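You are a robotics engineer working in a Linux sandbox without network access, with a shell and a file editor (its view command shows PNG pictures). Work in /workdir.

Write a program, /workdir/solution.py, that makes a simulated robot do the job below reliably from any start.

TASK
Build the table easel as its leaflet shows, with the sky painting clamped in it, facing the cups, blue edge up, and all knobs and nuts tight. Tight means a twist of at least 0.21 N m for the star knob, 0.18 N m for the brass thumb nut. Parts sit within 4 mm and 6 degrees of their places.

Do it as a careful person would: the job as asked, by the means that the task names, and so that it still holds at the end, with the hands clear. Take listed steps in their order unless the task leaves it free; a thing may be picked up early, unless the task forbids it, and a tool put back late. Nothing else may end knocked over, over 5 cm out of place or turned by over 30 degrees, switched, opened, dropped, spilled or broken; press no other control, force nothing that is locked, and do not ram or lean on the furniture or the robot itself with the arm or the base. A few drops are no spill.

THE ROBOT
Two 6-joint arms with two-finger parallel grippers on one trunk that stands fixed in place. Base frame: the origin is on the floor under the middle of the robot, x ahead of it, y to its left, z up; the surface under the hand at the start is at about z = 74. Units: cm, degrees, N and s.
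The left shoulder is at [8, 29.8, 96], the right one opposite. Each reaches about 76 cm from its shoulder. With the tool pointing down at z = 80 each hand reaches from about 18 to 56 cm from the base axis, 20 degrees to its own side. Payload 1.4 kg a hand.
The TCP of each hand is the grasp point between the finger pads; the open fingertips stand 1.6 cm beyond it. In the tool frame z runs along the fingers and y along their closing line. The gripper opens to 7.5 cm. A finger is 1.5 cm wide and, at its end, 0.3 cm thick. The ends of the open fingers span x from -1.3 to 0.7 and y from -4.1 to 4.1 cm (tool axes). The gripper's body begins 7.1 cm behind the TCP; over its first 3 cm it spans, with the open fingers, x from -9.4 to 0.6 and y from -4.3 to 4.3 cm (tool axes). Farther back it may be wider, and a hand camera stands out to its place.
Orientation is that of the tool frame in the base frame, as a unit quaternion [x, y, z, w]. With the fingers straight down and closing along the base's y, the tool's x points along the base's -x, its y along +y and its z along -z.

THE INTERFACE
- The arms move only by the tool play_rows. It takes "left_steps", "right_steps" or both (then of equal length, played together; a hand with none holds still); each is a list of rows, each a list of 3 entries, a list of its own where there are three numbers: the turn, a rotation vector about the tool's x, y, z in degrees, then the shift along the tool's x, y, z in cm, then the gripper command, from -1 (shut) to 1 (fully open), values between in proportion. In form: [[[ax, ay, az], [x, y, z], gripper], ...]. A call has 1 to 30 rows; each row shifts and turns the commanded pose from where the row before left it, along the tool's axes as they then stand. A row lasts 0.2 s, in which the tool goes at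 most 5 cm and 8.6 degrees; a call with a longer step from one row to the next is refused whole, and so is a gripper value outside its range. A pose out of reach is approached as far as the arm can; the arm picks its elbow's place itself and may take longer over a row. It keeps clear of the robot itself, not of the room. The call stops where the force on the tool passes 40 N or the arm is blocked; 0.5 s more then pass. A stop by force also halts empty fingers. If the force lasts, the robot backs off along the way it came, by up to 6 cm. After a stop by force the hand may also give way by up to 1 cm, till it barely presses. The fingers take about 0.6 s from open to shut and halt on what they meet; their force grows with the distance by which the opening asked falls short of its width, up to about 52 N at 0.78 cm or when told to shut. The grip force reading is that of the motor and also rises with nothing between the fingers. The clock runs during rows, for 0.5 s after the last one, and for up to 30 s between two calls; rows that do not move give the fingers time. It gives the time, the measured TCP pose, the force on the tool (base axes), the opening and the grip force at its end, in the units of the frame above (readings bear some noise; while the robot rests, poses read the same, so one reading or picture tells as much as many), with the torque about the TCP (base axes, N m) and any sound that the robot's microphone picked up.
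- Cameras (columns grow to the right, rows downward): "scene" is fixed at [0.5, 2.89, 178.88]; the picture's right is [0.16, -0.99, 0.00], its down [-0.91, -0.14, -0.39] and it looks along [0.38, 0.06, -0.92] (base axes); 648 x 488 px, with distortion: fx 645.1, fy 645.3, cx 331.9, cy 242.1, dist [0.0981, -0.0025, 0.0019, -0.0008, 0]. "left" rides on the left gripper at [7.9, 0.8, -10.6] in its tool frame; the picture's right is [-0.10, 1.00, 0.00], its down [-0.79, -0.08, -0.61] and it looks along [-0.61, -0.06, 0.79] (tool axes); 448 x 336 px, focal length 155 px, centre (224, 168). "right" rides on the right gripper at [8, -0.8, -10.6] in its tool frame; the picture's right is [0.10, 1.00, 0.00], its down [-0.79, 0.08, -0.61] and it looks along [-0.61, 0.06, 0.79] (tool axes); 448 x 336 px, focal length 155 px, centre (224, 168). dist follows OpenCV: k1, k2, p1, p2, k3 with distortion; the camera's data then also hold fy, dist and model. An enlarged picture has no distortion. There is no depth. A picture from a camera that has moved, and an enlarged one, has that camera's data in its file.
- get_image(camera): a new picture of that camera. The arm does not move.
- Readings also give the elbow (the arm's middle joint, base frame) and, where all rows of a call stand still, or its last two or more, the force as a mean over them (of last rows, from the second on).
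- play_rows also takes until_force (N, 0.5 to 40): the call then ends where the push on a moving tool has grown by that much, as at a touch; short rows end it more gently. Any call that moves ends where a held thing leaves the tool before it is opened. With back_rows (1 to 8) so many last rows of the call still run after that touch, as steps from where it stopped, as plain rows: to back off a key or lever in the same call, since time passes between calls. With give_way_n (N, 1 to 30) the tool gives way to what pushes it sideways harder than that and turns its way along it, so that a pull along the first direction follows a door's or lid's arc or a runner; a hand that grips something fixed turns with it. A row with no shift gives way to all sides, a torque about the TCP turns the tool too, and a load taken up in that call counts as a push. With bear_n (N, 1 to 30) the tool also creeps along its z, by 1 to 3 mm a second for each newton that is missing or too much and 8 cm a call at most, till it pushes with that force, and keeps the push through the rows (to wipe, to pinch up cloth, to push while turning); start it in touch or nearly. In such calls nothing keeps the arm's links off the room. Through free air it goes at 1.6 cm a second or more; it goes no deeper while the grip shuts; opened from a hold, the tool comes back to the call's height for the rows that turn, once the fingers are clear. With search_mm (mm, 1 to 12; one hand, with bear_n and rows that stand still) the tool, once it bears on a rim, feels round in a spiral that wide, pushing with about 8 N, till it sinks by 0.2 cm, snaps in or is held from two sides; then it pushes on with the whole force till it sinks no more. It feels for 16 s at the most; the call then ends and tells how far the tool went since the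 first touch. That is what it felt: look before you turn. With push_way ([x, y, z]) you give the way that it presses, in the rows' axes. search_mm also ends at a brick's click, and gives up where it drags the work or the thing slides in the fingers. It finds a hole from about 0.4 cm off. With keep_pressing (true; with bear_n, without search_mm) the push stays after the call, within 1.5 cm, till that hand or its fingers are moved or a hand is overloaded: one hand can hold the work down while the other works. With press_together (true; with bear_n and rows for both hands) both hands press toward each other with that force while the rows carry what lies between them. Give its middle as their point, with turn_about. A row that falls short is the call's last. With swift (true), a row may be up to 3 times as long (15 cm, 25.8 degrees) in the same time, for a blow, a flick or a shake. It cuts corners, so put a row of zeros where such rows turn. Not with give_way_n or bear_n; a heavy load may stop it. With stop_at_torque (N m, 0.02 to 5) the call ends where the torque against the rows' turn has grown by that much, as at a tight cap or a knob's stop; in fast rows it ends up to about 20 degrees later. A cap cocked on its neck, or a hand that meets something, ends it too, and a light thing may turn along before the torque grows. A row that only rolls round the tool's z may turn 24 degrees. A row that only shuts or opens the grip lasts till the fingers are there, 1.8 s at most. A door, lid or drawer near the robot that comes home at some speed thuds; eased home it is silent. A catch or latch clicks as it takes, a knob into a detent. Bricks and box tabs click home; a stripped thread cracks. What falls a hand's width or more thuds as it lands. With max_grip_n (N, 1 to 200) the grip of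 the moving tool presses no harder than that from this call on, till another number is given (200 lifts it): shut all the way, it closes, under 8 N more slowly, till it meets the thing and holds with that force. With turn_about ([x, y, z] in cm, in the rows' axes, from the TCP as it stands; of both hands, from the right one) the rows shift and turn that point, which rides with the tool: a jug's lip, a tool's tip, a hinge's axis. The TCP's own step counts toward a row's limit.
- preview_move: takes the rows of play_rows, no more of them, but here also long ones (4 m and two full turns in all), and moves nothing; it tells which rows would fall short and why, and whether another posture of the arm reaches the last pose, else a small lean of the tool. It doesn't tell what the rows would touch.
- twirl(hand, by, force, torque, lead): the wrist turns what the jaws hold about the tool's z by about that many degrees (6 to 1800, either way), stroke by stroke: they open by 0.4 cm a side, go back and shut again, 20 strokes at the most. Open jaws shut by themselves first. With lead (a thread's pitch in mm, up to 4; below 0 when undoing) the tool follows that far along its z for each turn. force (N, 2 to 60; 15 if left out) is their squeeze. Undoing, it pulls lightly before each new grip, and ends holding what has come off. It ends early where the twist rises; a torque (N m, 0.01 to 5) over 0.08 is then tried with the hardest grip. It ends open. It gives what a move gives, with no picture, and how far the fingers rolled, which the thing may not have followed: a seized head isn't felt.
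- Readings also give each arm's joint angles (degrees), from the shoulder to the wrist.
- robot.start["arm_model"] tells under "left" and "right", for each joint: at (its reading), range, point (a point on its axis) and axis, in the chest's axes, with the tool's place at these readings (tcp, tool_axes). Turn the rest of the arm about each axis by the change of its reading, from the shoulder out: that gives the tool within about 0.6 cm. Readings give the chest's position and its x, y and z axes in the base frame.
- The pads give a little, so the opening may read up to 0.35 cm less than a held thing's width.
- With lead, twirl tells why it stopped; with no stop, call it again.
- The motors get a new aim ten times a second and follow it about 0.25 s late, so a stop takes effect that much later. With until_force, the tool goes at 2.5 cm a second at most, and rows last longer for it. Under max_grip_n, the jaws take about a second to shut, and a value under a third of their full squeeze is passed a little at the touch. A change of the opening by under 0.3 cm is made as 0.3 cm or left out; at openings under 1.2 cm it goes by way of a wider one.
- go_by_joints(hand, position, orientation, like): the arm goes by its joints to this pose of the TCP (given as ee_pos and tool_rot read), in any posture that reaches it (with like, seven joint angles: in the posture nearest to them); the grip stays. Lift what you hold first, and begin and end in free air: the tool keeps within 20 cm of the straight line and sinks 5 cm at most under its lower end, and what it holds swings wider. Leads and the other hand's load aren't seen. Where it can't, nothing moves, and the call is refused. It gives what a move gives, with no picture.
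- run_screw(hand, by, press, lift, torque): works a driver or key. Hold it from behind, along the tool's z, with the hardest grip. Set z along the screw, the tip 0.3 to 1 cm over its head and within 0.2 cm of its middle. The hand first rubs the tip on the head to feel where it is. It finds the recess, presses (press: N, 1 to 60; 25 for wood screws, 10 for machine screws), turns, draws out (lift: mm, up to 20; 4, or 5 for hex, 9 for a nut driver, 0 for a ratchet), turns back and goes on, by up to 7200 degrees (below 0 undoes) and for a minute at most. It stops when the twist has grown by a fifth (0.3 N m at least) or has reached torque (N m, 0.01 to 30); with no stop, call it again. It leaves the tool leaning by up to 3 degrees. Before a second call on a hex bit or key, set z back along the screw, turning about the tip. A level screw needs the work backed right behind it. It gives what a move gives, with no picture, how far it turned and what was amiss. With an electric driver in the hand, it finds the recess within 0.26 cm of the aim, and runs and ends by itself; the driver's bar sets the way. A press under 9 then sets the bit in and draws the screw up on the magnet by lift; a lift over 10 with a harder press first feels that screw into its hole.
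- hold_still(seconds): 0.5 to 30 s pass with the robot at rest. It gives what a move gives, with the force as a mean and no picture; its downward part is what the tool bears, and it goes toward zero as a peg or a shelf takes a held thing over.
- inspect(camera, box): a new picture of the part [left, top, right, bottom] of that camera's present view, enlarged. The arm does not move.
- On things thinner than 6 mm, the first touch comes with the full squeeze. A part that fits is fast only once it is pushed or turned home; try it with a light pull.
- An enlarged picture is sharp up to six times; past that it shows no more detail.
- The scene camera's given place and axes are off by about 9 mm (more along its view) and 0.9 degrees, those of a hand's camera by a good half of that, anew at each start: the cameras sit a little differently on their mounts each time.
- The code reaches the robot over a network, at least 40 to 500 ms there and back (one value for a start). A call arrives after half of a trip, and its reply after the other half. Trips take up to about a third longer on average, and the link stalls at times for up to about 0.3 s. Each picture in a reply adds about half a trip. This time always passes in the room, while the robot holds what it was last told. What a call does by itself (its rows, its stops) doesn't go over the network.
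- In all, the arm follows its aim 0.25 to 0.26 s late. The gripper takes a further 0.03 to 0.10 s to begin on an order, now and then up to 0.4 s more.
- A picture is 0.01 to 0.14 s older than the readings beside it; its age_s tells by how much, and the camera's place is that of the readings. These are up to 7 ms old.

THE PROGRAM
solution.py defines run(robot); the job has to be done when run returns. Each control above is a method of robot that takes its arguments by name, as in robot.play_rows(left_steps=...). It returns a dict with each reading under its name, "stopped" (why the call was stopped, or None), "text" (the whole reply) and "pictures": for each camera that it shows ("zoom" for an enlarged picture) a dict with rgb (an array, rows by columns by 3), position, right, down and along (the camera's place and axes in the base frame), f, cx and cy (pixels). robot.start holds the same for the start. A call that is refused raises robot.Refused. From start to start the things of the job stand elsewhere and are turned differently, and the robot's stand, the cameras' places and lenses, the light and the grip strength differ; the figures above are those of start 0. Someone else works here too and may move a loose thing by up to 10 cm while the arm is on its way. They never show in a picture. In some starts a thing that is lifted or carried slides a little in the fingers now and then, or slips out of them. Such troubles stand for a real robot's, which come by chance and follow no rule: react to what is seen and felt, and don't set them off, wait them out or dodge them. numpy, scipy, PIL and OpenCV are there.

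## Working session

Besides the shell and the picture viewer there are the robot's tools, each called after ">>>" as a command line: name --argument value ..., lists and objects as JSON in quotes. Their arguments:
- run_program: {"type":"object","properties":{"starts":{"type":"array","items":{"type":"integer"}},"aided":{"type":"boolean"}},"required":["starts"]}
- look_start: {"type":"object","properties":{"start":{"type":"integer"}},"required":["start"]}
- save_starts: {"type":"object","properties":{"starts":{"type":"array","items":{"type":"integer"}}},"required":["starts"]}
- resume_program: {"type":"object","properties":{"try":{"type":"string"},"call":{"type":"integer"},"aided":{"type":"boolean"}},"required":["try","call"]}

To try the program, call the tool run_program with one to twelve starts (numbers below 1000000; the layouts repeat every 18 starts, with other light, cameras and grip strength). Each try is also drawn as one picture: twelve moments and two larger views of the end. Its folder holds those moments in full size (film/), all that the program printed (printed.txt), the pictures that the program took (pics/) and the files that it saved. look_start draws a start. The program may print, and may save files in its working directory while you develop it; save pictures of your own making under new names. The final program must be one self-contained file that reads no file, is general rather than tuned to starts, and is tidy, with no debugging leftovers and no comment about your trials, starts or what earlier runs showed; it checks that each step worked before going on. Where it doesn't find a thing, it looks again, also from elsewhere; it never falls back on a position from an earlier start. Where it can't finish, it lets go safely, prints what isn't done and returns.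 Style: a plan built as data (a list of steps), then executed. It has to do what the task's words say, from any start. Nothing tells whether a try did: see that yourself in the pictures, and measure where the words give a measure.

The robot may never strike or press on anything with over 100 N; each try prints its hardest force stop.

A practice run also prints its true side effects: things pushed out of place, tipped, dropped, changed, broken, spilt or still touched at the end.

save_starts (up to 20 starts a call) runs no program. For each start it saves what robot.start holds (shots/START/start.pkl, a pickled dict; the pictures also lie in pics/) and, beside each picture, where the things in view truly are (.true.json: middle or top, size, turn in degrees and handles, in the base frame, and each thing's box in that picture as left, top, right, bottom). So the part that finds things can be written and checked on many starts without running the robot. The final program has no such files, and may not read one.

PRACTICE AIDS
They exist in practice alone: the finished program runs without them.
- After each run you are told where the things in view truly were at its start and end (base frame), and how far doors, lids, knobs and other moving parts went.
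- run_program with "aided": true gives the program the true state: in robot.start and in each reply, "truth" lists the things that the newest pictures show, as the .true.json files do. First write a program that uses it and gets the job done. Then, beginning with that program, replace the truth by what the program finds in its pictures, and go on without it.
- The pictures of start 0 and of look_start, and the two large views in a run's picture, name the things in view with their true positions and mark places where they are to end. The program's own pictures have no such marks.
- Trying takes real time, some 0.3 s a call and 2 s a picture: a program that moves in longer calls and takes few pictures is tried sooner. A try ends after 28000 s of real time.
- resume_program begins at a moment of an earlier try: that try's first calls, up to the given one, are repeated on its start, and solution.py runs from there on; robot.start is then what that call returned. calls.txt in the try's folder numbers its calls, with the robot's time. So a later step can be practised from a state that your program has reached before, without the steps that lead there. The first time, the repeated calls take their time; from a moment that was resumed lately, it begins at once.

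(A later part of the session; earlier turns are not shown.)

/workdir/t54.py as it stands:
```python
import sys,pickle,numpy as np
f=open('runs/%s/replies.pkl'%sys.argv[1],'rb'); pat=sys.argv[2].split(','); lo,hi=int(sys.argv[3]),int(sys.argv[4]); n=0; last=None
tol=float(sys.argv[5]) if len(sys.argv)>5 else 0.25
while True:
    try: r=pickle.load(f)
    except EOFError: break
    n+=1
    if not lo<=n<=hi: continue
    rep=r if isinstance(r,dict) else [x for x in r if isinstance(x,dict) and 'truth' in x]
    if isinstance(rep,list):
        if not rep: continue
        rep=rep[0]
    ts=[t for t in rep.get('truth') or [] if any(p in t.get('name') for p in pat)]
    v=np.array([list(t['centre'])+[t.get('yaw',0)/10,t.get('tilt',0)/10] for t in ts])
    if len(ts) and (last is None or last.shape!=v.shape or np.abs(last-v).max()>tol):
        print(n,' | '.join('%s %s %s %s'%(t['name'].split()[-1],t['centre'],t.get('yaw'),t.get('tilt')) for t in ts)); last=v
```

View /workdir/tmp/a.png

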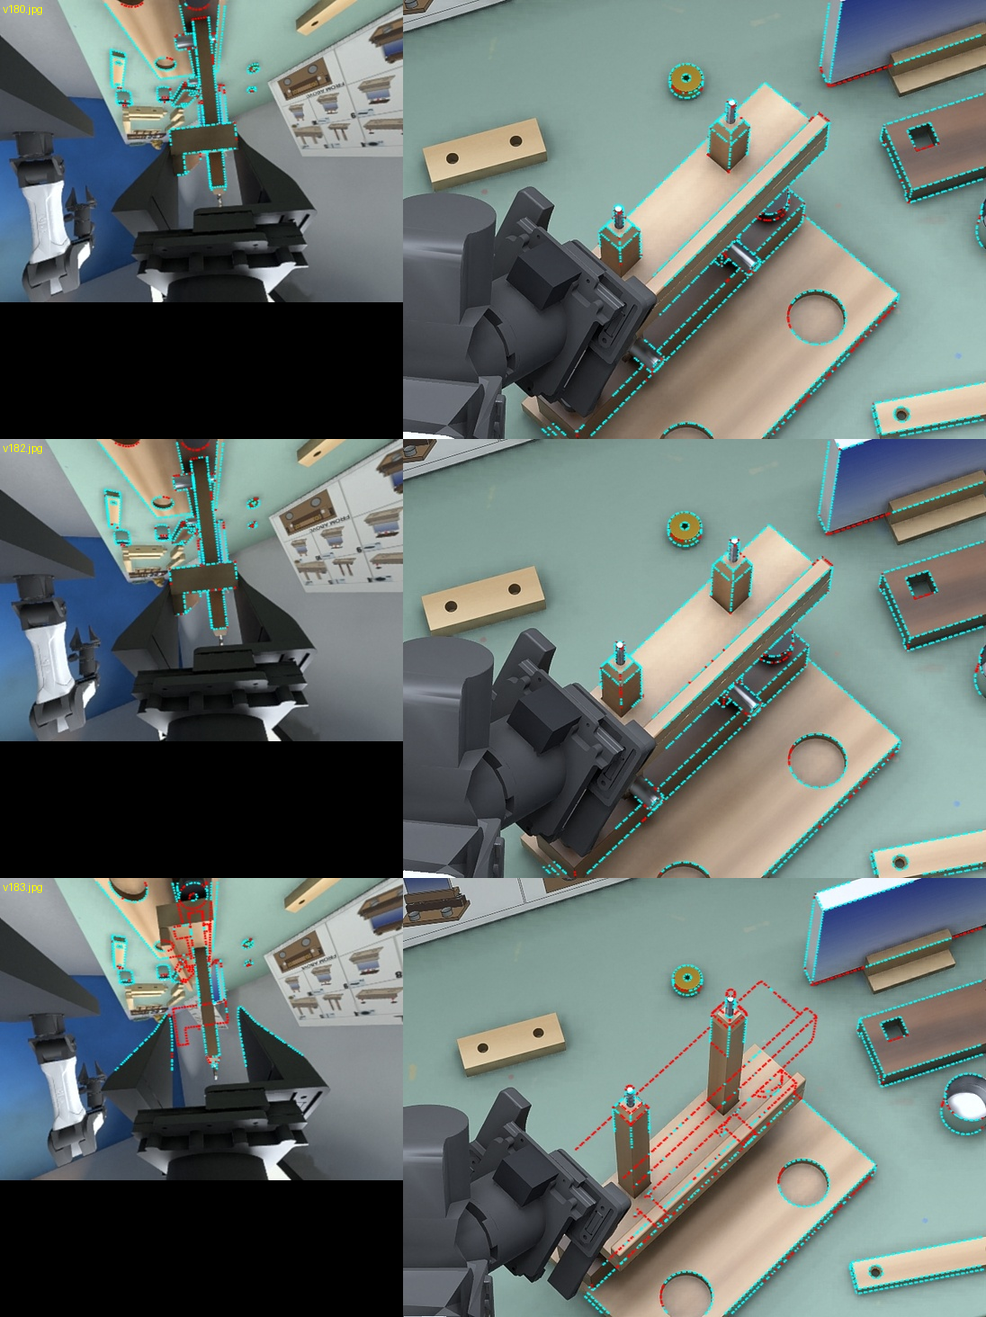

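```bash
cd /workdir; cat src/k_carry.py; cat src/z_run.py
```

```text
# ---------------------------------------------------------------- picking up, carrying and putting down

RELAY = {kind: 11.0 for kind in HANDLING} | {"peg": 15.0, "painting": 20.0}
HOOK, MIDWAY, ARMS_LENGTH, MARGINS = 0.45, 40.0, 64.5, (2.2, 1.0)
LAYINGS = {kind: [turn(Z, yaw) @ REST[kind] for yaw in range(0, 360 // len(handling.turns), 15)] for kind, handling in HANDLING.items()}
LAYINGS["upright"] = [turn(Z, yaw) @ REST["upright"] for yaw in range(0, 360, 15)]
LAYINGS["peg"] += [turn(Z, yaw) @ STANCES["peg"][1][1] for yaw in range(0, 360, 45)]
# The painting may be taken askew: the closing fingers turn it, holder and all, into line with themselves.
SKEWS = {"painting": (0, -10, 10, -18, 18)}
FIRM = Body("table", None, np.eye(4))
APRON = Shape().box(both(14), (-10, 8), (0, 30))


def close_up(part):
    """What to enlarge when looking at a part: nothing for a big one."""
    return reach_of(part) if is_small(part) else None


def ghost(kind, T):
    """A part where it is yet to come."""
    return Body(kind, SHAPES[kind], T, FIRM)


def any_hold(arms, kind):
    return {(arm, held): Option(0.0, arm, held, None) for arm in arms for held in HANDLING[kind].grasps}


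class Carrier(Scout):
    """Moves the parts about on the table."""

    def __init__(self, robot):
        super().__init__(robot)
        self.misses = collections.Counter()

    def fixed_things(self, but=()):
        return [thing for thing in self.things if thing not in but and thing.chain()[-1].kind != "tool"] + self.fixtures

    def loose(self, kind):
        return [thing for thing in self.things if thing.kind == kind and thing.parent is None]

    def picks(self, part, obstacles):
        """The ways to take hold of a part, or the one way in which it is held."""
        for arm in self.arms:
            if arm.load is part:
                return {(arm, arm.grasp): Option(0.0, arm, arm.grasp, None)}
        obstacles = [body for body in obstacles if part not in body.chain()]
        slide = [shift(overhang(part), 0, height) for height in (4.5, 0.4) if overhang(part)]
        if slide and clearance(apply(slide[1] @ part.T, part.shape.cloud(1.0)), [body for body in obstacles if body.kind in HANDLING], floor=0) < 0.3:
            return {}
        offsets = np.array(slide + [over(part, lift[2, 3]) for lift in LIFT])
        found = [option._replace(cost=option.cost + abs(skew) / 2.5 + 2.5 * self.misses[part, key] ** 2) for skew in SKEWS.get(part.kind, (0,))
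                 for key, option in options(self.arms, part.kind, part.T, offsets, obstacles, skew).items()]
        return {(option.arm, option.grasp): option for option in sorted(found, key=lambda option: -option.cost)}

    def free_spots(self, part, poses, obstacles, margin):
        """Which of the poses keep the part on the table and leave the margin between it and the obstacles."""
        P = ((poses[:, None, :3, :3] @ part.shape.cloud(2.0)[:, :, None])[..., 0] + poses[:, None, :3, 3]).reshape(-1, 3)
        return ((distances(P, obstacles) > margin) & self.clutter.bears(P)).reshape(len(poses), -1).all(1)

    def plan_relay(self, part, puts, now, then, spared=(), stand=None, margin=MARGINS[0]):
        """The cost, pick and put of a move on the table after which the part can be taken with a grasp of puts.

        It is to be out of the way of the spared options, and of the easel where that stands or is to stand."""
        now, then = ([body for body in bodies if body is not part] for bodies in (now, then))
        picks, best = self.picks(part, now), (math.inf, None, None)
        if not picks or not puts:
            return best
        spots = np.array([on_table(x, y, 0) @ T for x in range(21, 58, 3) for y in range(-39, 52, 3) for T in LAYINGS[part.kind]])
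        eases = {key: key[1].cost + ease(*key, part.kind, spots, LIFT[::2]).min(1) for key in {**picks, **puts}}
        gives, takes = (np.array([option.cost + eases[key] for key, option in found.items()]) for found in (picks, puts))
        costs = gives.min(0) + takes.min(0) + np.linalg.norm(spots[:, :3, 3] - part.T[:3, 3], axis=1) / 40
        order = np.argsort(costs)[:np.isfinite(costs).sum()]
        if len(order):
            apron = Body("room", APRON, self.base.T if stand is None else stand)
            order = order[self.free_spots(part, spots[order], list({*now, *then, apron}), margin)]
        order = (k for k in order[:600] if all(option.room([ghost(part.kind, spots[k])]) > 1.5 for option in spared))
        for k in itertools.islice(order, 80):
            if costs[k] > best[0] - 1:
                break
            give, take = list(picks)[gives[:, k].argmin()], list(puts)[takes[:, k].argmin()]
            put = best_turn(*give, part.kind, spots[k], LIFT, now)
            cost = picks[give].cost + give[1].cost + put.cost + puts[take].cost + take[1].cost
            if cost < best[0]:
                best = min(best, (cost + best_turn(*take, part.kind, spots[k], LIFT, then).cost, picks[give], put), key=lambda item: item[0])
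        return best

    def clasp(self, arm, part, held):
        self.shut(arm, HANDLING[part.kind].squeeze)
        if abs(arm.gap - held.width + 0.1) > 0.45:
            self.open(arm, held.opening)
            self.withdraw(arm)
            raise Trouble("the fingers did not close on the %s" % part.kind)
        self.taken_from[part] = part.T
        part.parent, part.local, arm.load, arm.grasp = arm.tool, inv(held.pose), part, held
        self.doubt.reset(part, IN_HAND)
        if self.holder.parent is part:
            self.holder.attach(None)
            self.taken_from[part] = self.holder.local = shift(*part.T[:2, 3], TABLE + HOLDER_FLOOR) @ turn(Z, heading(part.T))

    def release(self, arm, parent, T, doubt):
        part = arm.load
        self.open(arm, min(arm.grasp.opening, arm.grasp.width + 1.3))
        arm.load, part.parent = None, parent
        part.place(T)
        self.doubt.reset(part, doubt)

    def withdraw(self, arm, far=4.0):
        """Draw the open hand off along the freest line."""
        T, best = arm.tool.T, (-math.inf, None)
        for way in (Z, -T[:3, 2], unit(Z - T[:3, 2]), -unit(T[:3, 2] * (1, 1, 0))):
            qs = np.array([arm.joints_for(shift(*(way * d)) @ T, 1) for d in np.linspace(0, far, 5)[1:]])
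            if slack(qs).min() > 0:
                rooms = [arm.room([q], arm.gap, self.obstacles(arm), floor=TABLE - 1) for q in qs]
                best = max(best, (min(rooms) + 0.2 * rooms[-1], tuple(way)))
        if best[1] is None or self.glide(arm, shift(*(far * np.array(best[1]))) @ T):
            raise Trouble("the %s hand can't draw back" % arm.side)

    def draw_off(self, arm, gap):
        """Draw the hand back till its fingers could go to this gap and meet nothing."""
        for _ in range(3):
            if min(arm.room([arm.q], width, self.obstacles(arm)) for width in np.linspace(arm.gap, gap, 4)) < 0.7:
                self.withdraw(arm, 2.5)

    def spread(self, arm, gap):
        """Make an arm ready for work, with the fingers set to this gap."""
        self.draw_off(arm, gap)
        self.park(self.other(arm))
        before = arm.gap
        self.open(arm, gap)
        if abs(arm.gap - gap) > 0.5:
            self.open(arm, before)
            self.withdraw(arm)
            raise Trouble("something is in the %s fingers' way" % arm.side)

    def close_in(self, arm, goal, look, close, looks=2):
        """Bring the tool to the pose that goal() tells, till a look confirms it."""
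        for _ in range(looks):
            self.settle(arm, goal(), close=close)
            look()
            far, angle = gap_between(arm.tool.T, goal())
            note("align", fmt(inv(goal()) @ arm.tool.T))
            if far < close and angle < 6 * close:
                return
        self.settle(arm, goal(), close=close)

    def eye_up(self, arm, part):
        """Look at a part that is to be picked up; one that seems to have been moved is to be sought properly."""
        before = part.T
        views = self.look(arm, close_up(part), part, afar=box_corners(*both(7, arm.tool.T[:3, 3])) if self.other(arm).watching else None)
        if gap_between(before, part.T)[0] > 1.2 or not (is_small(part) or part in self.unmoved or self.confirmed(views, part, True) > 0.62):
            raise Lost(part)

    def pick(self, part, option):
        arm, held = option.arm, option.grasp
        if arm.load is part:
            return
        G = inv(part.T) @ option.pose @ held.pose
        try:
            self.spread(arm, held.opening + 1.2 * (part.kind in SKEWS))
            self.travel(arm, over(part, LIFT[0, 2, 3]) @ part.T @ G)
            if overhang(part) and (part.T @ G)[0, 3] < FRONT + 5:
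                self.watch(arm, (part.T @ G)[:3, 3])
            self.eye_up(arm, part)
            above = np.clip(part.bounds()[1][2] + 0.4 - apply(part.T @ G, TIPS)[:, 2].min(), 1.4, 3.0)
            self.close_in(arm, lambda: over(part, above) @ part.T @ G, lambda: self.eye_up(arm, part), 0.18, 1)
            self.settle(arm, part.T @ G, 0.6, *((0.9, 0.9) if held in BY_SOCKET else (0.12, 0.65)))
            slide = overhang(part)
            self.clasp(arm, part, held)
        except Trouble as trouble:
            self.misses[part, (arm, held)] += not isinstance(trouble, Lost)
            raise
        if slide:
            self.glide(arm, shift(slide + 0.2, 0, 0.4) @ arm.tool.T, 0.5)
        self.glide(arm, LIFT[0] @ arm.tool.T)
        arm.travelled = True
        self.look(arm, close_up(part))
        self.park(self.other(arm))
        note("lifted", fmt(held.pose @ part.local))

    def feed(self, arm, goal, start, end, rows, wiggle=(0, 0, 0)):
        """Carry the held part from goal(start) to goal(end), trembling, and wiggled along its x and y and about its z."""
        steps = np.arange(1, rows + 1)
        sizes = np.minimum(1, np.minimum(steps, rows - steps) / 3)
        asides = wiggle * sizes[:, None] * np.sin(steps[:, None] * np.pi / (3, 7, 4))
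        aims = [self.reading_for(arm, goal(start + (end - start) * min(1, k / (rows - 2))) @ shift(x, y) @ turn(Z, yaw) @ inv(arm.load.local))
                for k, (x, y, yaw) in zip(steps, asides)]
        return self.play(arm, self.shaken(arm, aims, 0.8 * sizes))

    def put_down(self, arm, T):
        part = arm.load
        self.travel(arm, LIFT[0] @ T @ inv(part.local))
        self.close_in(arm, lambda: shift(z=1.0) @ T @ inv(part.local), lambda: self.look(arm, close_up(part)), 0.25)
        self.feed(arm, lambda height: shift(z=height) @ T, 1.0, -0.15, 8)
        self.release(arm, None, T, LYING * (1.5, 0.3, 0.3))
        self.withdraw(arm)
        self.look(arm, close_up(part), part)

    def shift_part(self, part, pick, put):
        note("shift", part.kind, pick.arm.side, which(pick.grasp), fmt(put.pose))
        self.pick(part, pick)
        self.put_down(pick.arm, put.pose)

    def plan_stow(self, part, spared, stand=None, puts=None, ghosts=()):
        """The pick and put that take a part out of the way, to where it can be picked up again: for the puts, if it may be."""
        things = self.fixed_things()
        for wish, margin in itertools.product((puts, any_hold(self.arms, part.kind)), MARGINS):
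            _, pick, put = self.plan_relay(part, wish, things, [*things, *ghosts], spared, stand, margin)
            if pick:
                break
        return pick, put

    def make_way(self, part, wish, site):
        """Stow, off the site, one of the fewest loose parts without which wish(obstacles) has options; tells whether it did."""
        def cheapest(but):
            return sorted(filter(None, wish(self.fixed_things(but + [part]))), key=lambda option: option.cost)[:2]

        blockers = [thing for thing in self.things if thing.parent is None and thing not in (part, self.base)]
        found = cheapest(blockers)
        if not found:
            return False
        for other in sorted(blockers, key=lambda thing: -np.linalg.norm((thing.T - part.T)[:3, 3])):
            fewer = [thing for thing in blockers if thing is not other]
            still = cheapest(fewer)
            if still:
                blockers, found = fewer, still
        for other in blockers:
            pick, put = self.plan_stow(other, found, site)
            if pick:
                self.shift_part(other, pick, put)
                return True
        return False

    def touch(self, part, option, normal, moves):
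        """Set shut fingertips on a part, and move them by the steps given."""
        arm, T = option.arm, option.pose
        note("touch", part.kind, arm.side, fmt(T), np.round(moves, 1).tolist())
        G, root = inv(part.T) @ T, part.chain()[-1]
        self.spread(arm, 0.0)
        self.travel(arm, hover(T, normal))
        self.look(arm, close_up(part), root)
        self.close_in(arm, lambda: shift(*(0.8 * normal)) @ part.T @ G, lambda: self.look(arm, close_up(part), root), 0.15, 1)
        T = part.T @ G
        for move in moves:
            self.glide(arm, shift(*move) @ T, 0.3)
        self.glide(arm, hover(arm.tool.T, normal))

    def plan_drag(self, part, others):
        """How a fingertip over its edge can draw a part out from the stand, or in from afar: the options in turn, and the move."""
        lo, hi = part.bounds()
        top, behind = np.r_[(lo + hi)[:2] / 2, hi[2] - HOOK], np.arange(0, 15, 0.1)
        firm = [body for body in others if body is not self.fixtures[0]]
        for way in (turn(Z, 180 * (top[0] > MIDWAY) + angle)[:3, 0] for angle in (0, 15, -15, 30, -30) if part.kind != "painting"):
            for far in (3.5, 4.5, 6):
                poses = np.array([shift(*(way * far * s)) @ part.T for s in (0.6, 0.9, 1.0)])
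                if self.free_spots(part, poses, firm, 0.4).all() and options(self.arms, part.kind, poses[1], LIFT, others):
                    edge = behind[part.shape.distance(apply(inv(part.T), top - behind[:, None] * way)) < 0.01].max()
                    move, points = (far + 1) * way, [top - (edge + past) * way for past in (0.8, 1.2)]
                    touch = best_touch(self.arms, points, Z, [0 * move, move], others, part, 0.1)
                    if touch:
                        return [touch, touch._replace(pose=shift(*move) @ touch.pose)], move
                    break
        return [], None

    def plan_sweep(self, part, others):
        """How the side of the held rail can sweep a small part toward a shoulder: the options in turn, and the move."""
        def remoteness(move):
            return max(ARMS_LENGTH, min(np.linalg.norm((part.T[:3, 3] + move - shoulder(arm.side))[:2]) for arm in self.arms))

        moves = sorted((turn(Z, angle)[:3, 0] * far for angle in range(80, 286, 5) for far in (5, 7, 9, 11)),
                       key=lambda move: remoteness(move) + np.linalg.norm(move) / 20)
        for bar in self.loose("rail"):
            picks, rest = self.picks(bar, others + [part]), [body for body in others if body is not bar]
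            # The map of the clutter errs on the safe side; to get a part away from it, the rail may start within its fringe.
            cramped = not self.free_spots(part, part.T[None], self.fixtures[1:], 3.4)[0]
            for start, gain in [(rest, 0.5)] + cramped * [([body for body in rest if body.kind != "clutter"], -0.5)]:
                for move, end in itertools.product([move for move in moves if remoteness(move) < remoteness(0) - gain], (-5.2, 5.2)):
                    offsets = np.array([LIFT[0], np.eye(4), shift(*(3.5 * unit(move))), shift(*(move + 0.4 * unit(move)))])
                    T = on_table(*part.T[:2, 3], math.degrees(math.atan2(move[1], move[0])) + 90)
                    T = T @ shift(end, part.shape.corners[:, 0].max() + 1.6, 0.3)
                    if (self.free_spots(part, offsets[2:] @ part.T, others, 1.5).all() and self.free_spots(bar, T[None], start, 0.4).all()
                            and self.free_spots(bar, offsets[2:] @ T, rest, 0.4).all()):
                        _, pick, put = best_pair(picks, options(self.arms, "rail", T, offsets, rest))
                        if pick:
                            return [pick, put], offsets[-1, :3, 3]
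        return [], None

    def sweep(self, part, pick, put, move):
        """Take the rail, sweep a part along with it, and lay the rail back."""
        def tool(offset):
            return shift(*offset) @ pose(put.pose[:3, :3], part.T[:3, 3] + beside) @ inv(bar.local)

        arm, bar, beside = pick.arm, self.loose("rail")[0], (put.pose - part.T)[:3, 3]
        note("sweep", part.kind, arm.side, which(pick.grasp), fmt(put.pose), move.round(1))
        self.pick(bar, pick)
        self.travel(arm, tool(3 * Z + 4 * unit(beside - (beside @ unit(move)) * unit(move))))
        self.look(arm, reach_of(part, 5), part)
        self.close_in(arm, lambda: tool(1.7 * Z), lambda: self.look(arm, reach_of(part, 5), part), 0.15)
        self.settle(arm, tool(0 * Z), close=0.15)
        self.glide(arm, tool(move), 0.4)
        self.glide(arm, tool(0.93 * move + 4.5 * Z))
        self.shoved(part, move)
        self.put_down(arm, pick.pose)

    def shoved(self, part, move):
        part.local = shift(*(move - 0.6 * unit(move))) @ part.local
        self.doubt.reset(part, LYING * (8, 1.0, 1.0))

    def free_up(self, part):
        """Do something for a part that no hand can pick up: move another aside, or draw it over the table. Tells whether it did."""
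        plan = self.plan_sweep if part.T[0, 3] > MIDWAY and is_small(part) else self.plan_drag
        site = on_table(*part.T[:2, 3], 90)
        steps, move = plan(part, self.fixed_things([part]))
        if not steps:
            return (self.make_way(part, lambda others: self.picks(part, others).values(), site)
                    or self.make_way(part, lambda others: plan(part, others)[0], site))
        if plan == self.plan_drag:
            self.touch(part, steps[0], Z, [0 * move, move])
            self.shoved(part, move)
        else:
            self.sweep(part, *steps, move)
        self.find_again(part)
        return True


# ---------------------------------------------------------------- the plan

UPPER_WORKS = ["right upright", "left upright", "right peg", "left peg", "ledge", "painting", "top clamp", "head rail",
               "left nut", "right nut", "left cup", "right cup"]
PLAN = [
    ("survey",),
    ("mount", "foot beam"),
    ("mount", "left knob"), ("tighten", "left knob"),
    ("mount", "right knob"), ("tighten", "right knob"),
    ("gather",), ("face_easel", UPPER_WORKS), ("gather",), ("lay_ready", UPPER_WORKS),
    ("mount", "right upright"), ("mount", "left upright"),
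    ("mount", "right peg"), ("mount", "left peg"),
    ("mount", "ledge"),
    ("mount", "painting"),
    ("mount", "top clamp"),
    ("mount", "head rail"),
    ("mount", "left nut"), ("tighten", "left nut"),
    ("mount", "right nut"), ("tighten", "right nut"),
    ("mount", "left cup"), ("mount", "right cup"),
    ("stand_clear",),
]
WORK = ("mount", "tighten")
TRIES = 8


def attempt(builder, step):
    """Carry out one step of the plan, with some new tries; returns what kept it from being done, if anything."""
    trouble = None
    for k in range(TRIES):
        try:
            if isinstance(trouble, Lost):
                builder.find_again(trouble.body)
            elif k % 3 == 2:
                builder.look_round()
            getattr(builder, step[0])(*step[1:])
            return None
        except (Trouble, ValueError, builder.robot.Refused) as error:
            trouble = error
            note("TROUBLE", step[0], error)
    return trouble


def run(robot):
    builder = begin(robot)
    for k, step in enumerate(PLAN):
        if not checkpoint(builder, k, step):
            continue
        trouble = attempt(builder, step)
        if trouble:
            attempt(builder, PLAN[-1])
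            print("Stopped, because %s. Not done: %s." % (trouble, "; ".join(" ".join(step) for step in PLAN[k:] if step[0] in WORK)))
            return
    print("The easel is built.")
```

```bash
cd /workdir; grep -E "STEP|TROUBLE|shift|touch|again|relay|choose|entry|place|tight" runs/043_start176/log.txt | cut -c1-170 | grep -v "^ *[0-9]* #[0-9]* place" | tail -70
```

```text
 553 #244 STEP 4 mount right knob cpu 181 real 788
 553 #244 choose knob 1.7 right 2
 624 #280 entry [0. 0.] 0.44999999999999996 0.6880706107424287 [-0.02  0.08  0.69] [-0.1  0.1  0.1]
 630 #288 STEP 5 tighten right knob cpu 187 real 866
 848 #386 tight right knob [([36.6, 4.2, 77.5], -95.0, 0), ([41.3, 13.8, 80.3], 77.0, 0), ([39.4, -6.1, 80.3], 129.0, 0)]
 850 #387 STEP 6 gather  cpu 194 real 1080
 850 #387 STEP 7 face_easel  cpu 195 real 1083
 850 #387 shift base left 0 [36.  6. 74.] [  0.   0. -70.]
 942 #413 STEP 8 gather  cpu 256 real 1262
 942 #413 STEP 9 lay_ready  cpu 257 real 1263
 942 #413 relay ledge inf inf
 942 #413 relay rail inf 8.3
 942 #413 shift rail right 17 [ 24. -21.  74.] [  0.   0. -75.]
 990 #432 STEP 10 mount right upright cpu 266 real 1305
 990 #432 choose upright 1.6 left 1
1063 #464 entry [-0.15 -0.1 ] 2.8 2.870890360256368 [ 0.17 -0.16  2.87] [ 0.3 -0.2  0. ]
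1075 #476 STEP 11 mount left upright cpu 274 real 1398
1075 #476 choose upright 3.7 left 1
1159 #511 entry [-0.14 -0.12] 2.8 2.839918741828839 [ 0.2  -0.11  2.84] [ 0.1 -0.4  0.3]
1172 #523 STEP 12 mount right peg cpu 281 real 1483
1172 #523 choose peg 2.6 left 0
1242 #551 entry [0. 0.] 1.8 1.9023384146004405 [0.02 0.05 1.9 ] [-0.1 -0.4 -0.2]
1311 #595 STEP 13 mount left peg cpu 297 real 1655
1311 #595 choose peg 4.3 left 2
1350 #612 TROUBLE mount there is no free way for the left arm
1350 #612 choose peg 3.4 left -1
1418 #636 entry [0. 0.] 1.8 1.8009984768952239 [-0.11  0.14  1.8 ] [-0.2  0.2 -0.4]
1438 #652 STEP 14 mount ledge cpu 316 real 1784
1438 #652 shift ledge left 14 [39. 33. 74.] [  0.   0. -60.]
1493 #673 choose ledge 4.7 left 0
1551 #699 entry [0. 0.] 16.7 16.47769539879654 [ 0.17 -0.04 16.48] [-0.3  0.3  0.3]
1587 #723 STEP 15 mount painting cpu 327 real 1914
1587 #723 choose painting 9.4 left 12
1662 #754 entry [0. 0.] 1.0 0.9130421069994554 [-0.22 -0.21  0.91] [-0.3  0.5  0.2]
1670 #763 STEP 16 mount top clamp cpu 333 real 1990
1670 #763 choose clamp 4.7 left 15
1753 #797 entry [0. 0.] 1.8000000000000007 1.6176890233648606 [ 0.06 -0.01  1.62] [-0.3  0.2 -0.2]
1764 #807 STEP 17 mount head rail cpu 340 real 2082
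1764 #807 choose rail 2.0 left 2
1835 #838 entry [0. 0.] 1.5999999999999985 1.4714524765351626 [-0.04 -0.06  1.47] [-0.2  0.   0.1]
1844 #847 STEP 18 mount left nut cpu 346 real 2160
1844 #847 choose nut 0.6 left 1
1913 #882 entry [-0.16 -0.13] 0.5999999999999985 1.236634577813902 [0.56 0.04 1.24] [-0.  -1.9  0.2]
1942 #900 entry [-0.23 -0.19] 0.5999999999999985 0.7065259542716547 [0.18 0.05 0.71] [ 0.1 -1.   0. ]
1948 #908 STEP 19 tighten left nut cpu 359 real 2288
2180 #1022 tight left nut [([36.1, 5.9, 77.5], -69.0, 0), ([54.5, -2.6, 74.7], 176.0, 0), ([37.9, 11.8, 101.7], -37.0, 0)]
2182 #1023 STEP 20 mount right nut cpu 367 real 2577
2182 #1023 choose nut 0.7 right 1
2252 #1058 entry [ 0.08 -0.18] 0.5999999999999985 0.7480841129505649 [ 0.12 -0.02  0.75] [-0.1 -0.6 -0. ]
2257 #1066 STEP 21 tighten right nut cpu 374 real 2648
2526 #1196 tight right nut [([36.2, 5.9, 77.5], -69.0, 0), ([41.4, 2.4, 101.7], 163.0, 0), ([37.9, 11.8, 101.7], -36.0, 0)]
2528 #1197 STEP 22 mount left cup cpu 386 real 2920
2528 #1197 choose cup 5.1 right 2
2591 #1230 entry [0. 0.] 0.19999999999999996 1.3141016225531672 [-0.04 -0.02  1.31] [-0.1  0.2  0.1]
2608 #1250 entry [ 0.06 -0.08] 0.19999999999999996 1.1502916195356931 [-0.16  0.01  1.15] [-0.1  0.3  0.3]
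2623 #1269 entry [0. 0.] 0.19999999999999996 1.4139016155238409 [-0.02 -0.02  1.41] [-0.3  0.   0.1]
2641 #1289 entry [0.1  0.04] 0.19999999999999996 1.0981120827436683 [-0.31  0.06  1.1 ] [-0.3  0.5  0.3]
2658 #1309 entry [-0.06 -0.09] 0.19999999999999996 1.444288252328576 [-0.25 -0.15  1.44] [-0.3  0.6  0.7]
2676 #1329 entry [-0.06  0.08] 0.19999999999999996 1.1095243926175868 [-0.23  0.    1.11] [-0.   0.3  0.5]
2692 #1349 entry [ 0.16 -0.05] 0.19999999999999996 1.271853530744437 [-0.04  0.05  1.27] [ 0.1 -0.3  0.2]
2709 #1369 entry [ 0.01 -0.17] 0.19999999999999996 1.5807472925342978 [ 0.09 -0.1   1.58] [ 0.1 -0.1  0.3]
2719 #1380 entry [ 0.12 -0.16] 0.19999999999999996 1.2963474990492188 [ 0.1  -0.01  1.3 ] [ 0.4 -0.5 -0.1]
2737 #1394 TROUBLE mount the right hand falls short
2737 #1394 TROUBLE mount no hand can bring the cup to its seat
2756 #1397 TROUBLE mount the right arm was held up on its way
2756 #1397 TROUBLE mount no hand can bring the cup to its seat
2756 #1397 TROUBLE mount no hand can bring the cup to its seat
2768 #1399 TROUBLE mount the right arm was held up on its way
2768 #1399 TROUBLE mount no hand can bring the cup to its seat
2768 #1399 TROUBLE mount no hand can bring the cup to its seat
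```

```bash
cd /workdir; awk '{n=substr($2,2)+0} n>=1205 && n<=1252' runs/043_start176/log.txt | cut -c1-190 | grep -v "study" ; echo ...; awk '{n=substr($2,2)+0} n>=1380' runs/043_start176/log.txt | cut -c1-220 | grep -v "study" | head -50; python t54.py 043_start176 "base,cup" 1205 1400 0.15 2>&1 | cut -c1-200 | tail -40
```

```text
2548 #1205 align [-0.09  0.06  0.05] [0.1 0.1 0.1]
2553 #1206   play r 15  [ 29.52 -20.42  77.44] F [-1.0, 1.0, 2.0] M [-0.02, 0.01, -0.01] gap 5.77 
2555 #1207   play r 10  [ 29.46 -20.3   77.31] F [1.1, 0.1, -0.7] M [-0.03, 0.04, 0.02] gap 5.77 
2558 #1208   play r 10  [ 29.7  -20.21  77.49] F [0.9, -0.9, -0.1] M [0.01, 0.0, -0.03] gap 5.77 
2560 #1209   play r 1 {'max_grip_n': 25} [ 29.71 -20.25  77.5 ] F [0.5, -0.2, 0.3] M [-0.07, 0.0, 0.0] gap 4.28 
2562 #1210   play r 7  [ 29.69 -20.24  81.78] F [0.3, -0.3, -3.1] M [0.0, -0.01, -0.03] gap 4.28 
2562 #1212 lifted [-0.24  0.   -0.09] [ 0.   0.8 -0. ]
2570 #1213   play r 30  [ 40.82  10.32 129.13] F [-1.2, -1.4, -2.3] M [-0.05, 0.0, 0.03] gap 4.28 
2576 #1214   play r 30  [29.78 10.71 80.35] F [-0.4, -1.8, 2.0] M [-0.05, 0.04, 0.07] gap 4.28 
2576 #1214 watch 0.6 [31.13 25.12 84.06] [  40.3 -150.3    8.9] [-2.34 13.36 21.  ]
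2581 #1215   play l 20  [30.82 25.38 83.53] F [-3.5, 0.5, 1.0] M [0.04, -0.02, 0.01] gap 3.86 
2581 #1219 seen 2.08 [ 0.18 -0.35  2.08] [ 0.4 -0.8  1.7] [36.39  5.98 74.  ] [  0.    0.  -69.2]
2584 #1220   play r 10  [29.43 10.97 79.74] F [-0.9, -3.1, 0.6] M [0.01, -0.02, 0.06] gap 4.28 right hand out of reach, approached as far as the arm can: row 2 (row 2: the arm would meet the
2586 #1221   play r 10  [29.57 11.   79.75] F [-0.9, -2.9, 0.7] M [0.02, -0.01, 0.05] gap 4.28 right hand out of reach, approached as far as the arm can: row 2 (row 2: the arm would meet the
2587 #1222   play r 10  [29.57 11.   79.75] F [-1.0, -2.6, 0.8] M [-0.01, -0.03, 0.03] gap 4.28 right hand out of reach, approached as far as the arm can: row 2 (row 2: the arm would meet th
2587 #1225 seen 1.48 [0.09 0.08 1.48] [-0.   0.   0.1] [36.41  5.97 74.  ] [  0.    0.  -69.2]
2587 #1225 align [-0.16  0.08 -0.02] [-0.1  0.  -0.1]
2589 #1226   play r 10  [29.48 10.87 79.59] F [-0.3, -1.2, 1.9] M [-0.03, -0.01, 0.04] gap 4.28 right hand out of reach, approached as far as the arm can: row 2 (row 2: the arm would meet th
2589 #1229 seen 1.32 [-0.03 -0.01  1.32] [-0.1  0.1  0. ] [36.4   5.98 74.  ] [  0.    0.  -69.1]
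2589 #1229 align [ 0.04 -0.   -0.  ] [ 0.1  0.1 -0.1]
2591 #1230   play r 12  [29.48 10.86 79.58] F [-0.9, -0.1, 0.9] M [-0.05, 0.0, 0.03] gap 4.28 right hand out of reach, approached as far as the arm can: row 1 (row 1: the arm would meet the 
2591 #1230 entry [0. 0.] 0.19999999999999996 1.3141016225531672 [-0.04 -0.02  1.31] [-0.1  0.2  0.1]
2591 #1233 seen 1.32 [-0.03 -0.01  1.32] [-0.1 -0.2  0.1] [36.41  5.98 74.  ] [  0.    0.  -69.2]
2595 #1234   play r 5  [29.45 10.85 80.12] F [-0.1, 0.5, -2.6] M [0.02, 0.02, 0.07] gap 4.28 
2596 #1235   play r 10  [29.52 10.82 80.14] F [0.5, -0.3, -2.0] M [0.04, 0.01, 0.03] gap 4.28 right hand out of reach, approached as far as the arm can: row 2 (row 2: the arm would meet the 
2597 #1236   play r 10  [29.49 10.71 79.76] F [-0.3, 0.7, 1.3] M [-0.04, 0.01, 0.03] gap 4.28 right hand out of reach, approached as far as the arm can: row 2 (row 2: the arm would meet the 
2598 #1237   play r 10  [29.46 10.69 79.43] F [-0.9, -2.3, 0.6] M [-0.04, -0.04, -0.02] gap 4.28 right hand out of reach, approached as far as the arm can: row 2 (row 2: the arm would meet t
2598 #1240 seen 1.18 [-0.16  0.    1.18] [-0.1  0.3  0.2] [36.42  5.97 74.  ] [  0.    0.  -69.2]
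2598 #1240 align [0.22 0.01 0.01] [-0.   0.3 -0.2]
2600 #1241   play r 10  [29.52 10.85 79.55] F [-0.5, -2.3, 0.9] M [0.05, 0.01, 0.01] gap 4.28 right hand out of reach, approached as far as the arm can: row 2 (row 2: the arm would meet the 
2602 #1242   play r 10  [29.43 10.74 79.42] F [0.5, 0.7, 1.1] M [-0.02, 0.0, 0.05] gap 4.28 right hand out of reach, approached as far as the arm can: row 2 (row 2: the arm would meet the ro
2603 #1243   play r 10  [29.48 10.61 79.35] F [0.8, 1.5, -0.1] M [0.0, 0.03, -0.04] gap 4.28 right hand out of reach, approached as far as the arm can: row 2 (row 2: the arm would meet the r
2603 #1246 seen 1.08 [-0.19 -0.08  1.08] [-0.3  0.5  0.1] [36.42  5.97 74.  ] [  0.    0.  -69.2]
2603 #1246 align [ 0.31 -0.06  0.05] [ 0.1  0.5 -0.3]
2605 #1247   play r 10  [29.45 10.63 79.38] F [-0.3, 0.8, -2.1] M [-0.01, -0.02, 0.01] gap 4.28 right hand out of reach, approached as far as the arm can: row 2 (row 2: the arm would meet th
2606 #1248   play r 10  [29.4  10.58 79.33] F [0.2, 2.8, 0.4] M [-0.08, 0.02, 0.0] gap 4.28 right hand out of reach, approached as far as the arm can: row 2 (row 2: the arm would meet the ro
2607 #1249   play r 10  [29.44 10.75 79.45] F [-1.0, 0.2, -1.1] M [0.06, -0.04, -0.04] gap 4.28 right hand out of reach, approached as far as the arm can: row 2 (row 2: the arm would meet th
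2608 #1250   play r 12  [29.47 10.7  79.41] F [0.4, 1.0, -0.3] M [0.0, -0.02, -0.03] gap 4.28 right hand out of reach, approached as far as the arm can: row 1 (row 1: the arm would meet the 
2608 #1250 entry [ 0.06 -0.08] 0.19999999999999996 1.1502916195356931 [-0.16  0.01  1.15] [-0.1  0.3  0.3]
...
2719 #1380   play r 12  [29.55 10.73 79.56] F [1.1, 1.5, -0.2] M [0.02, 0.03, 0.0] gap 4.28 right hand out of reach, approached as far as the arm can: row 3 (row 3: the arm would meet the robot's body; short by 0.9 cm an
2719 #1380 entry [ 0.12 -0.16] 0.19999999999999996 1.2963474990492188 [ 0.1  -0.01  1.3 ] [ 0.4 -0.5 -0.1]
2719 #1383 seen 1.27 [ 0.12 -0.04  1.27] [ 0.4 -0.5 -0.1] [36.39  6.   74.  ] [  0.    0.  -69.2]
2722 #1384   play r 5  [29.64 10.85 80.76] F [0.7, -0.2, -3.4] M [0.04, -0.01, 0.0] gap 4.28 
2725 #1385   play r 10  [29.84 11.15 80.89] F [0.2, 0.0, 1.5] M [-0.02, 0.0, 0.03] gap 4.28 
2728 #1386   play r 13  [29.83 10.95 79.7 ] F [0.6, 1.4, 0.8] M [-0.05, 0.03, 0.01] gap 4.28 
2731 #1387   play r 10  [30.   10.94 79.79] F [-0.8, -0.3, 1.1] M [0.04, 0.0, 0.01] gap 4.28 
2731 #1390 seen 1.51 [ 0.31 -0.21  1.51] [ 0.2 -0.2 -0.2] [36.38  6.01 74.  ] [  0.    0.  -69.2]
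2731 #1390 align [-0.32 -0.23  0.12] [ 0.  -0.2  0.3]
2733 #1391   play r 10  [29.38 10.76 79.28] F [-0.4, -1.0, 1.8] M [0.04, 0.01, 0.04] gap 4.28 right hand out of reach, approached as far as the arm can: row 2 (row 2: the arm would meet the robot's body; short by 0.6 cm 
2734 #1392   play r 10  [29.42 10.71 79.34] F [-0.4, -0.4, 0.0] M [0.01, 0.01, 0.02] gap 4.28 right hand out of reach, approached as far as the arm can: row 2 (row 2: the arm would meet the robot's body; short by 0.9 cm 
2736 #1393   play r 10  [29.35 10.73 79.28] F [0.1, 1.7, 0.8] M [-0.07, 0.04, 0.02] gap 4.28 right hand out of reach, approached as far as the arm can: row 2 (row 2: the arm would meet the robot's body; short by 0.7 cm a
2737 #1394   play r 5  [29.31 10.67 80.19] F [1.3, 2.4, -2.6] M [-0.01, -0.04, -0.02] gap 4.28 
2737 #1394 TROUBLE mount the right hand falls short
2737 #1394 TROUBLE mount no hand can bring the cup to its seat
2744 #1395   play l 20  [  4.97  61.54 107.67] F [0.5, 0.2, -0.7] M [0.02, -0.03, 0.01] gap 3.86 
2751 #1396   play r 30  [29.29 10.79 82.01] F [0.9, -0.2, -1.8] M [0.09, -0.03, 0.01] gap 4.28 right hand out of reach, approached as far as the arm can: row 2 (row 2: the arm would meet the robot's body; short by 0.4 cm
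2756 #1397   play r 21  [ 47.8  -27.84  77.03] F [3.0, 6.1, 16.3] M [-0.57, -0.19, 0.1] gap 4.12 
2756 #1397 TROUBLE mount the right arm was held up on its way
2756 #1397 TROUBLE mount no hand can bring the cup to its seat
2756 #1397 TROUBLE mount no hand can bring the cup to its seat
2767 #1398   play r 30  [ 12.98 -60.86 114.66] F [0.0, 2.8, -4.5] M [-0.03, 0.0, -0.03] gap 4.12 right hand out of reach, approached as far as the arm can: row 30 (row 30: joint 4 at its end (1 is at the shoulder); short
2768 #1399   play r 7  [ 12.52 -60.59 114.85] F [1.6, -3.3, 2.4] M [-0.04, -0.03, 0.01] gap 4.12 right hand out of reach, approached as far as the arm can: row 1 (row 1: joint 4 at its end (1 is at the shoulder); short b
2768 #1399 TROUBLE mount the right arm was held up on its way
2768 #1399 TROUBLE mount no hand can bring the cup to its seat
2768 #1399 TROUBLE mount no hand can bring the cup to its seat
2778 #1400   play r 30  [ 46.03 -30.13  86.2 ] F [-0.4, 0.4, 2.0] M [-0.01, 0.11, -0.02] gap 4.12 
2780 #1401   play r 3  [ 44.7  -30.18  81.46] F [-0.7, 0.3, 1.7] M [0.0, 0.07, -0.02] gap 4.12 
2783 #1402   play r 15  [ 44.45 -30.12  77.92] F [2.5, 0.1, -1.6] M [-0.02, -0.02, 0.02] gap 4.12 
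2786 #1403   play r 10  [ 44.97 -29.82  78.41] F [-0.9, -1.2, 1.7] M [-0.04, 0.03, 0.02] gap 4.12 
2786 #1405 seek cup 0.18269230769230768 0.9553571428571429
2786 #1405 align [-1.55  0.05 -0.86] [ 0.  -1.9 -0.1]
2791 #1406   play r 13  [ 44.73 -29.91  76.73] F [0.3, -0.2, -0.1] M [-0.06, 0.0, 0.01] gap 4.12 
2791 #1408 align [-0.13 -0.04  0.08] [-0.2  0.1  0. ]
2794 #1409   play r 8  [ 44.58 -29.88  75.65] F [0.0, 0.1, 0.9] M [0.02, 0.03, 0.04] gap 4.12 
2795 #1410   play r 1  [ 44.58 -29.91  75.66] F [0.9, 1.0, 0.5] M [0.0, 0.01, -0.02] gap 5.52 
2797 #1411   play r 7  [ 41.75 -29.83  78.41] F [0.7, 0.4, -2.0] M [0.02, -0.05, 0.01] gap 5.52 
2804 #1414   play r 24  [  6.51 -60.86 107.8 ] F [0.4, 3.1, -3.8] M [-0.06, 0.0, 0.03] gap 5.52 
2804 #1414 END cpu 430 real 3180
1235 base [36.2, 5.9, 77.5] -69.0 0 | cup [35.2, -35.5, 75.7] -162.0 0 | cup [29.9, 10.9, 78.4] -144.0 1
1237 base [36.2, 5.9, 77.5] -69.0 0 | cup [35.2, -35.5, 75.7] -162.0 0 | cup [29.8, 10.9, 78.2] -144.0 1
1238 base [36.2, 5.9, 77.5] -69.0 0 | cup [35.2, -35.5, 75.7] -162.0 0 | cup [29.8, 10.9, 77.8] -144.0 1
1249 base [36.2, 5.9, 77.5] -69.0 0 | cup [35.2, -35.5, 75.7] -162.0 0 | cup [29.8, 10.7, 77.7] -144.0 1
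1250 base [36.2, 5.9, 77.5] -69.0 0 | cup [35.2, -35.5, 75.7] -162.0 0 | cup [29.8, 10.9, 77.8] -144.0 1
1256 base [36.2, 5.9, 77.5] -69.0 0 | cup [35.2, -35.5, 75.7] -162.0 0 | cup [29.9, 11.0, 77.5] -144.0 1
1262 base [36.2, 5.9, 77.5] -69.0 0 | cup [35.2, -35.5, 75.7] -162.0 0 | cup [29.8, 10.9, 77.8] -144.0 2
1263 base [36.2, 5.9, 77.5] -69.0 0 | cup [35.2, -35.5, 75.7] -162.0 0 | cup [29.9, 10.7, 77.7] -144.0 1
1264 base [36.2, 5.9, 77.5] -69.0 0 | cup [35.2, -35.5, 75.7] -162.0 0 | cup [30.0, 10.9, 77.9] -144.0 1
1269 base [36.2, 5.9, 77.5] -69.0 0 | cup [35.2, -35.5, 75.7] -162.0 0 | cup [30.0, 11.0, 78.1] -144.0 1
1274 base [36.2, 5.9, 77.5] -69.0 0 | cup [35.2, -35.5, 75.7] -162.0 0 | cup [30.0, 11.0, 79.3] -144.0 0
1276 base [36.2, 5.9, 77.5] -69.0 0 | cup [35.2, -35.5, 75.7] -162.0 0 | cup [30.0, 11.1, 78.1] -144.0 1
1277 base [36.2, 5.9, 77.5] -69.0 0 | cup [35.2, -35.5, 75.7] -162.0 0 | cup [29.8, 11.0, 77.8] -144.0 1
1287 base [36.2, 5.9, 77.5] -69.0 0 | cup [35.2, -35.5, 75.7] -162.0 0 | cup [29.8, 10.8, 77.7] -144.0 1
1294 base [36.2, 5.9, 77.5] -69.0 0 | cup [35.2, -35.5, 75.7] -162.0 0 | cup [29.8, 10.8, 78.0] -143.0 2
1314 base [36.2, 5.9, 77.5] -69.0 0 | cup [35.2, -35.5, 75.7] -162.0 0 | cup [29.7, 10.6, 79.2] -143.0 2
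1316 base [36.2, 5.9, 77.5] -69.0 0 | cup [35.2, -35.5, 75.7] -162.0 0 | cup [29.9, 11.0, 77.7] -143.0 1
1327 base [36.2, 5.9, 77.5] -69.0 0 | cup [35.2, -35.5, 75.7] -162.0 0 | cup [29.9, 11.1, 77.9] -144.0 1
1329 base [36.2, 5.9, 77.5] -69.0 0 | cup [35.2, -35.5, 75.7] -162.0 0 | cup [29.9, 10.9, 77.8] -144.0 1
1330 base [36.2, 5.9, 77.5] -69.0 0 | cup [35.2, -35.5, 75.7] -162.0 0 | cup [29.8, 11.1, 77.8] -143.0 1
1336 base [36.2, 5.9, 77.5] -69.0 0 | cup [35.2, -35.5, 75.7] -162.0 0 | cup [29.9, 10.9, 77.6] -144.0 1
1341 base [36.2, 5.9, 77.5] -69.0 0 | cup [35.2, -35.5, 75.7] -162.0 0 | cup [29.8, 10.7, 77.7] -144.0 1
1343 base [36.2, 5.9, 77.5] -69.0 0 | cup [35.2, -35.5, 75.7] -162.0 0 | cup [29.9, 10.5, 77.8] -144.0 2
1347 base [36.2, 5.9, 77.5] -69.0 0 | cup [35.2, -35.5, 75.7] -162.0 0 | cup [30.0, 10.7, 77.9] -144.0 2
1350 base [36.2, 5.9, 77.5] -69.0 0 | cup [35.2, -35.5, 75.7] -162.0 0 | cup [30.0, 10.9, 78.0] -144.0 1
1354 base [36.2, 5.9, 77.5] -69.0 0 | cup [35.2, -35.5, 75.7] -162.0 0 | cup [30.0, 10.9, 78.2] -144.0 1
1374 base [36.2, 5.9, 77.5] -69.0 0 | cup [35.2, -35.5, 75.7] -162.0 0 | cup [29.8, 10.9, 79.3] -144.0 1
1376 base [36.2, 5.9, 77.5] -69.0 0 | cup [35.2, -35.5, 75.7] -162.0 0 | cup [29.8, 10.8, 78.2] -144.0 1
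1377 base [36.2, 5.9, 77.5] -69.0 0 | cup [35.2, -35.5, 75.7] -162.0 0 | cup [29.8, 10.8, 77.9] -144.0 1
1381 base [36.2, 5.9, 77.5] -69.0 0 | cup [35.2, -35.5, 75.7] -162.0 0 | cup [30.0, 10.9, 77.9] -144.0 0
1385 base [36.2, 5.9, 77.5] -69.0 0 | cup [35.2, -35.5, 75.7] -162.0 0 | cup [30.0, 11.0, 79.1] -144.0 0
1386 base [36.2, 5.9, 77.5] -69.0 0 | cup [35.2, -35.5, 75.7] -162.0 0 | cup [30.3, 11.3, 79.3] -144.0 0
1387 base [36.2, 5.9, 77.5] -69.0 0 | cup [35.2, -35.5, 75.7] -162.0 0 | cup [30.3, 11.1, 78.1] -144.0 1
1388 base [36.2, 5.9, 77.5] -69.0 0 | cup [35.2, -35.5, 75.7] -162.0 0 | cup [30.5, 11.0, 78.2] -144.0 1
1392 base [36.2, 5.9, 77.5] -69.0 0 | cup [35.2, -35.5, 75.7] -162.0 0 | cup [29.9, 10.8, 77.7] -144.0 1
1395 base [36.2, 5.9, 77.5] -69.0 0 | cup [35.2, -35.5, 75.7] -162.0 0 | cup [29.8, 10.7, 78.5] -143.0 2
1397 base [36.2, 5.9, 77.5] -69.0 0 | cup [35.2, -35.5, 75.7] -162.0 0 | cup [29.8, 10.8, 80.3] -143.0 2
1398 base [39.7, 0.9, 77.5] -44.0 0 | cup [35.2, -35.5, 75.7] -162.0 0 | cup [48.7, -27.3, 76.9] -164.0 38
1399 base [39.7, 0.9, 77.5] -44.0 0 | cup [35.2, -35.5, 75.7] -162.0 0 | cup [12.4, -61.5, 114.1] 111.0 22
1400 base [39.7, 0.9, 77.5] -44.0 0 | cup [35.2, -35.5, 75.7] -162.0 0 | cup [11.9, -61.2, 114.3] 110.0 22
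```

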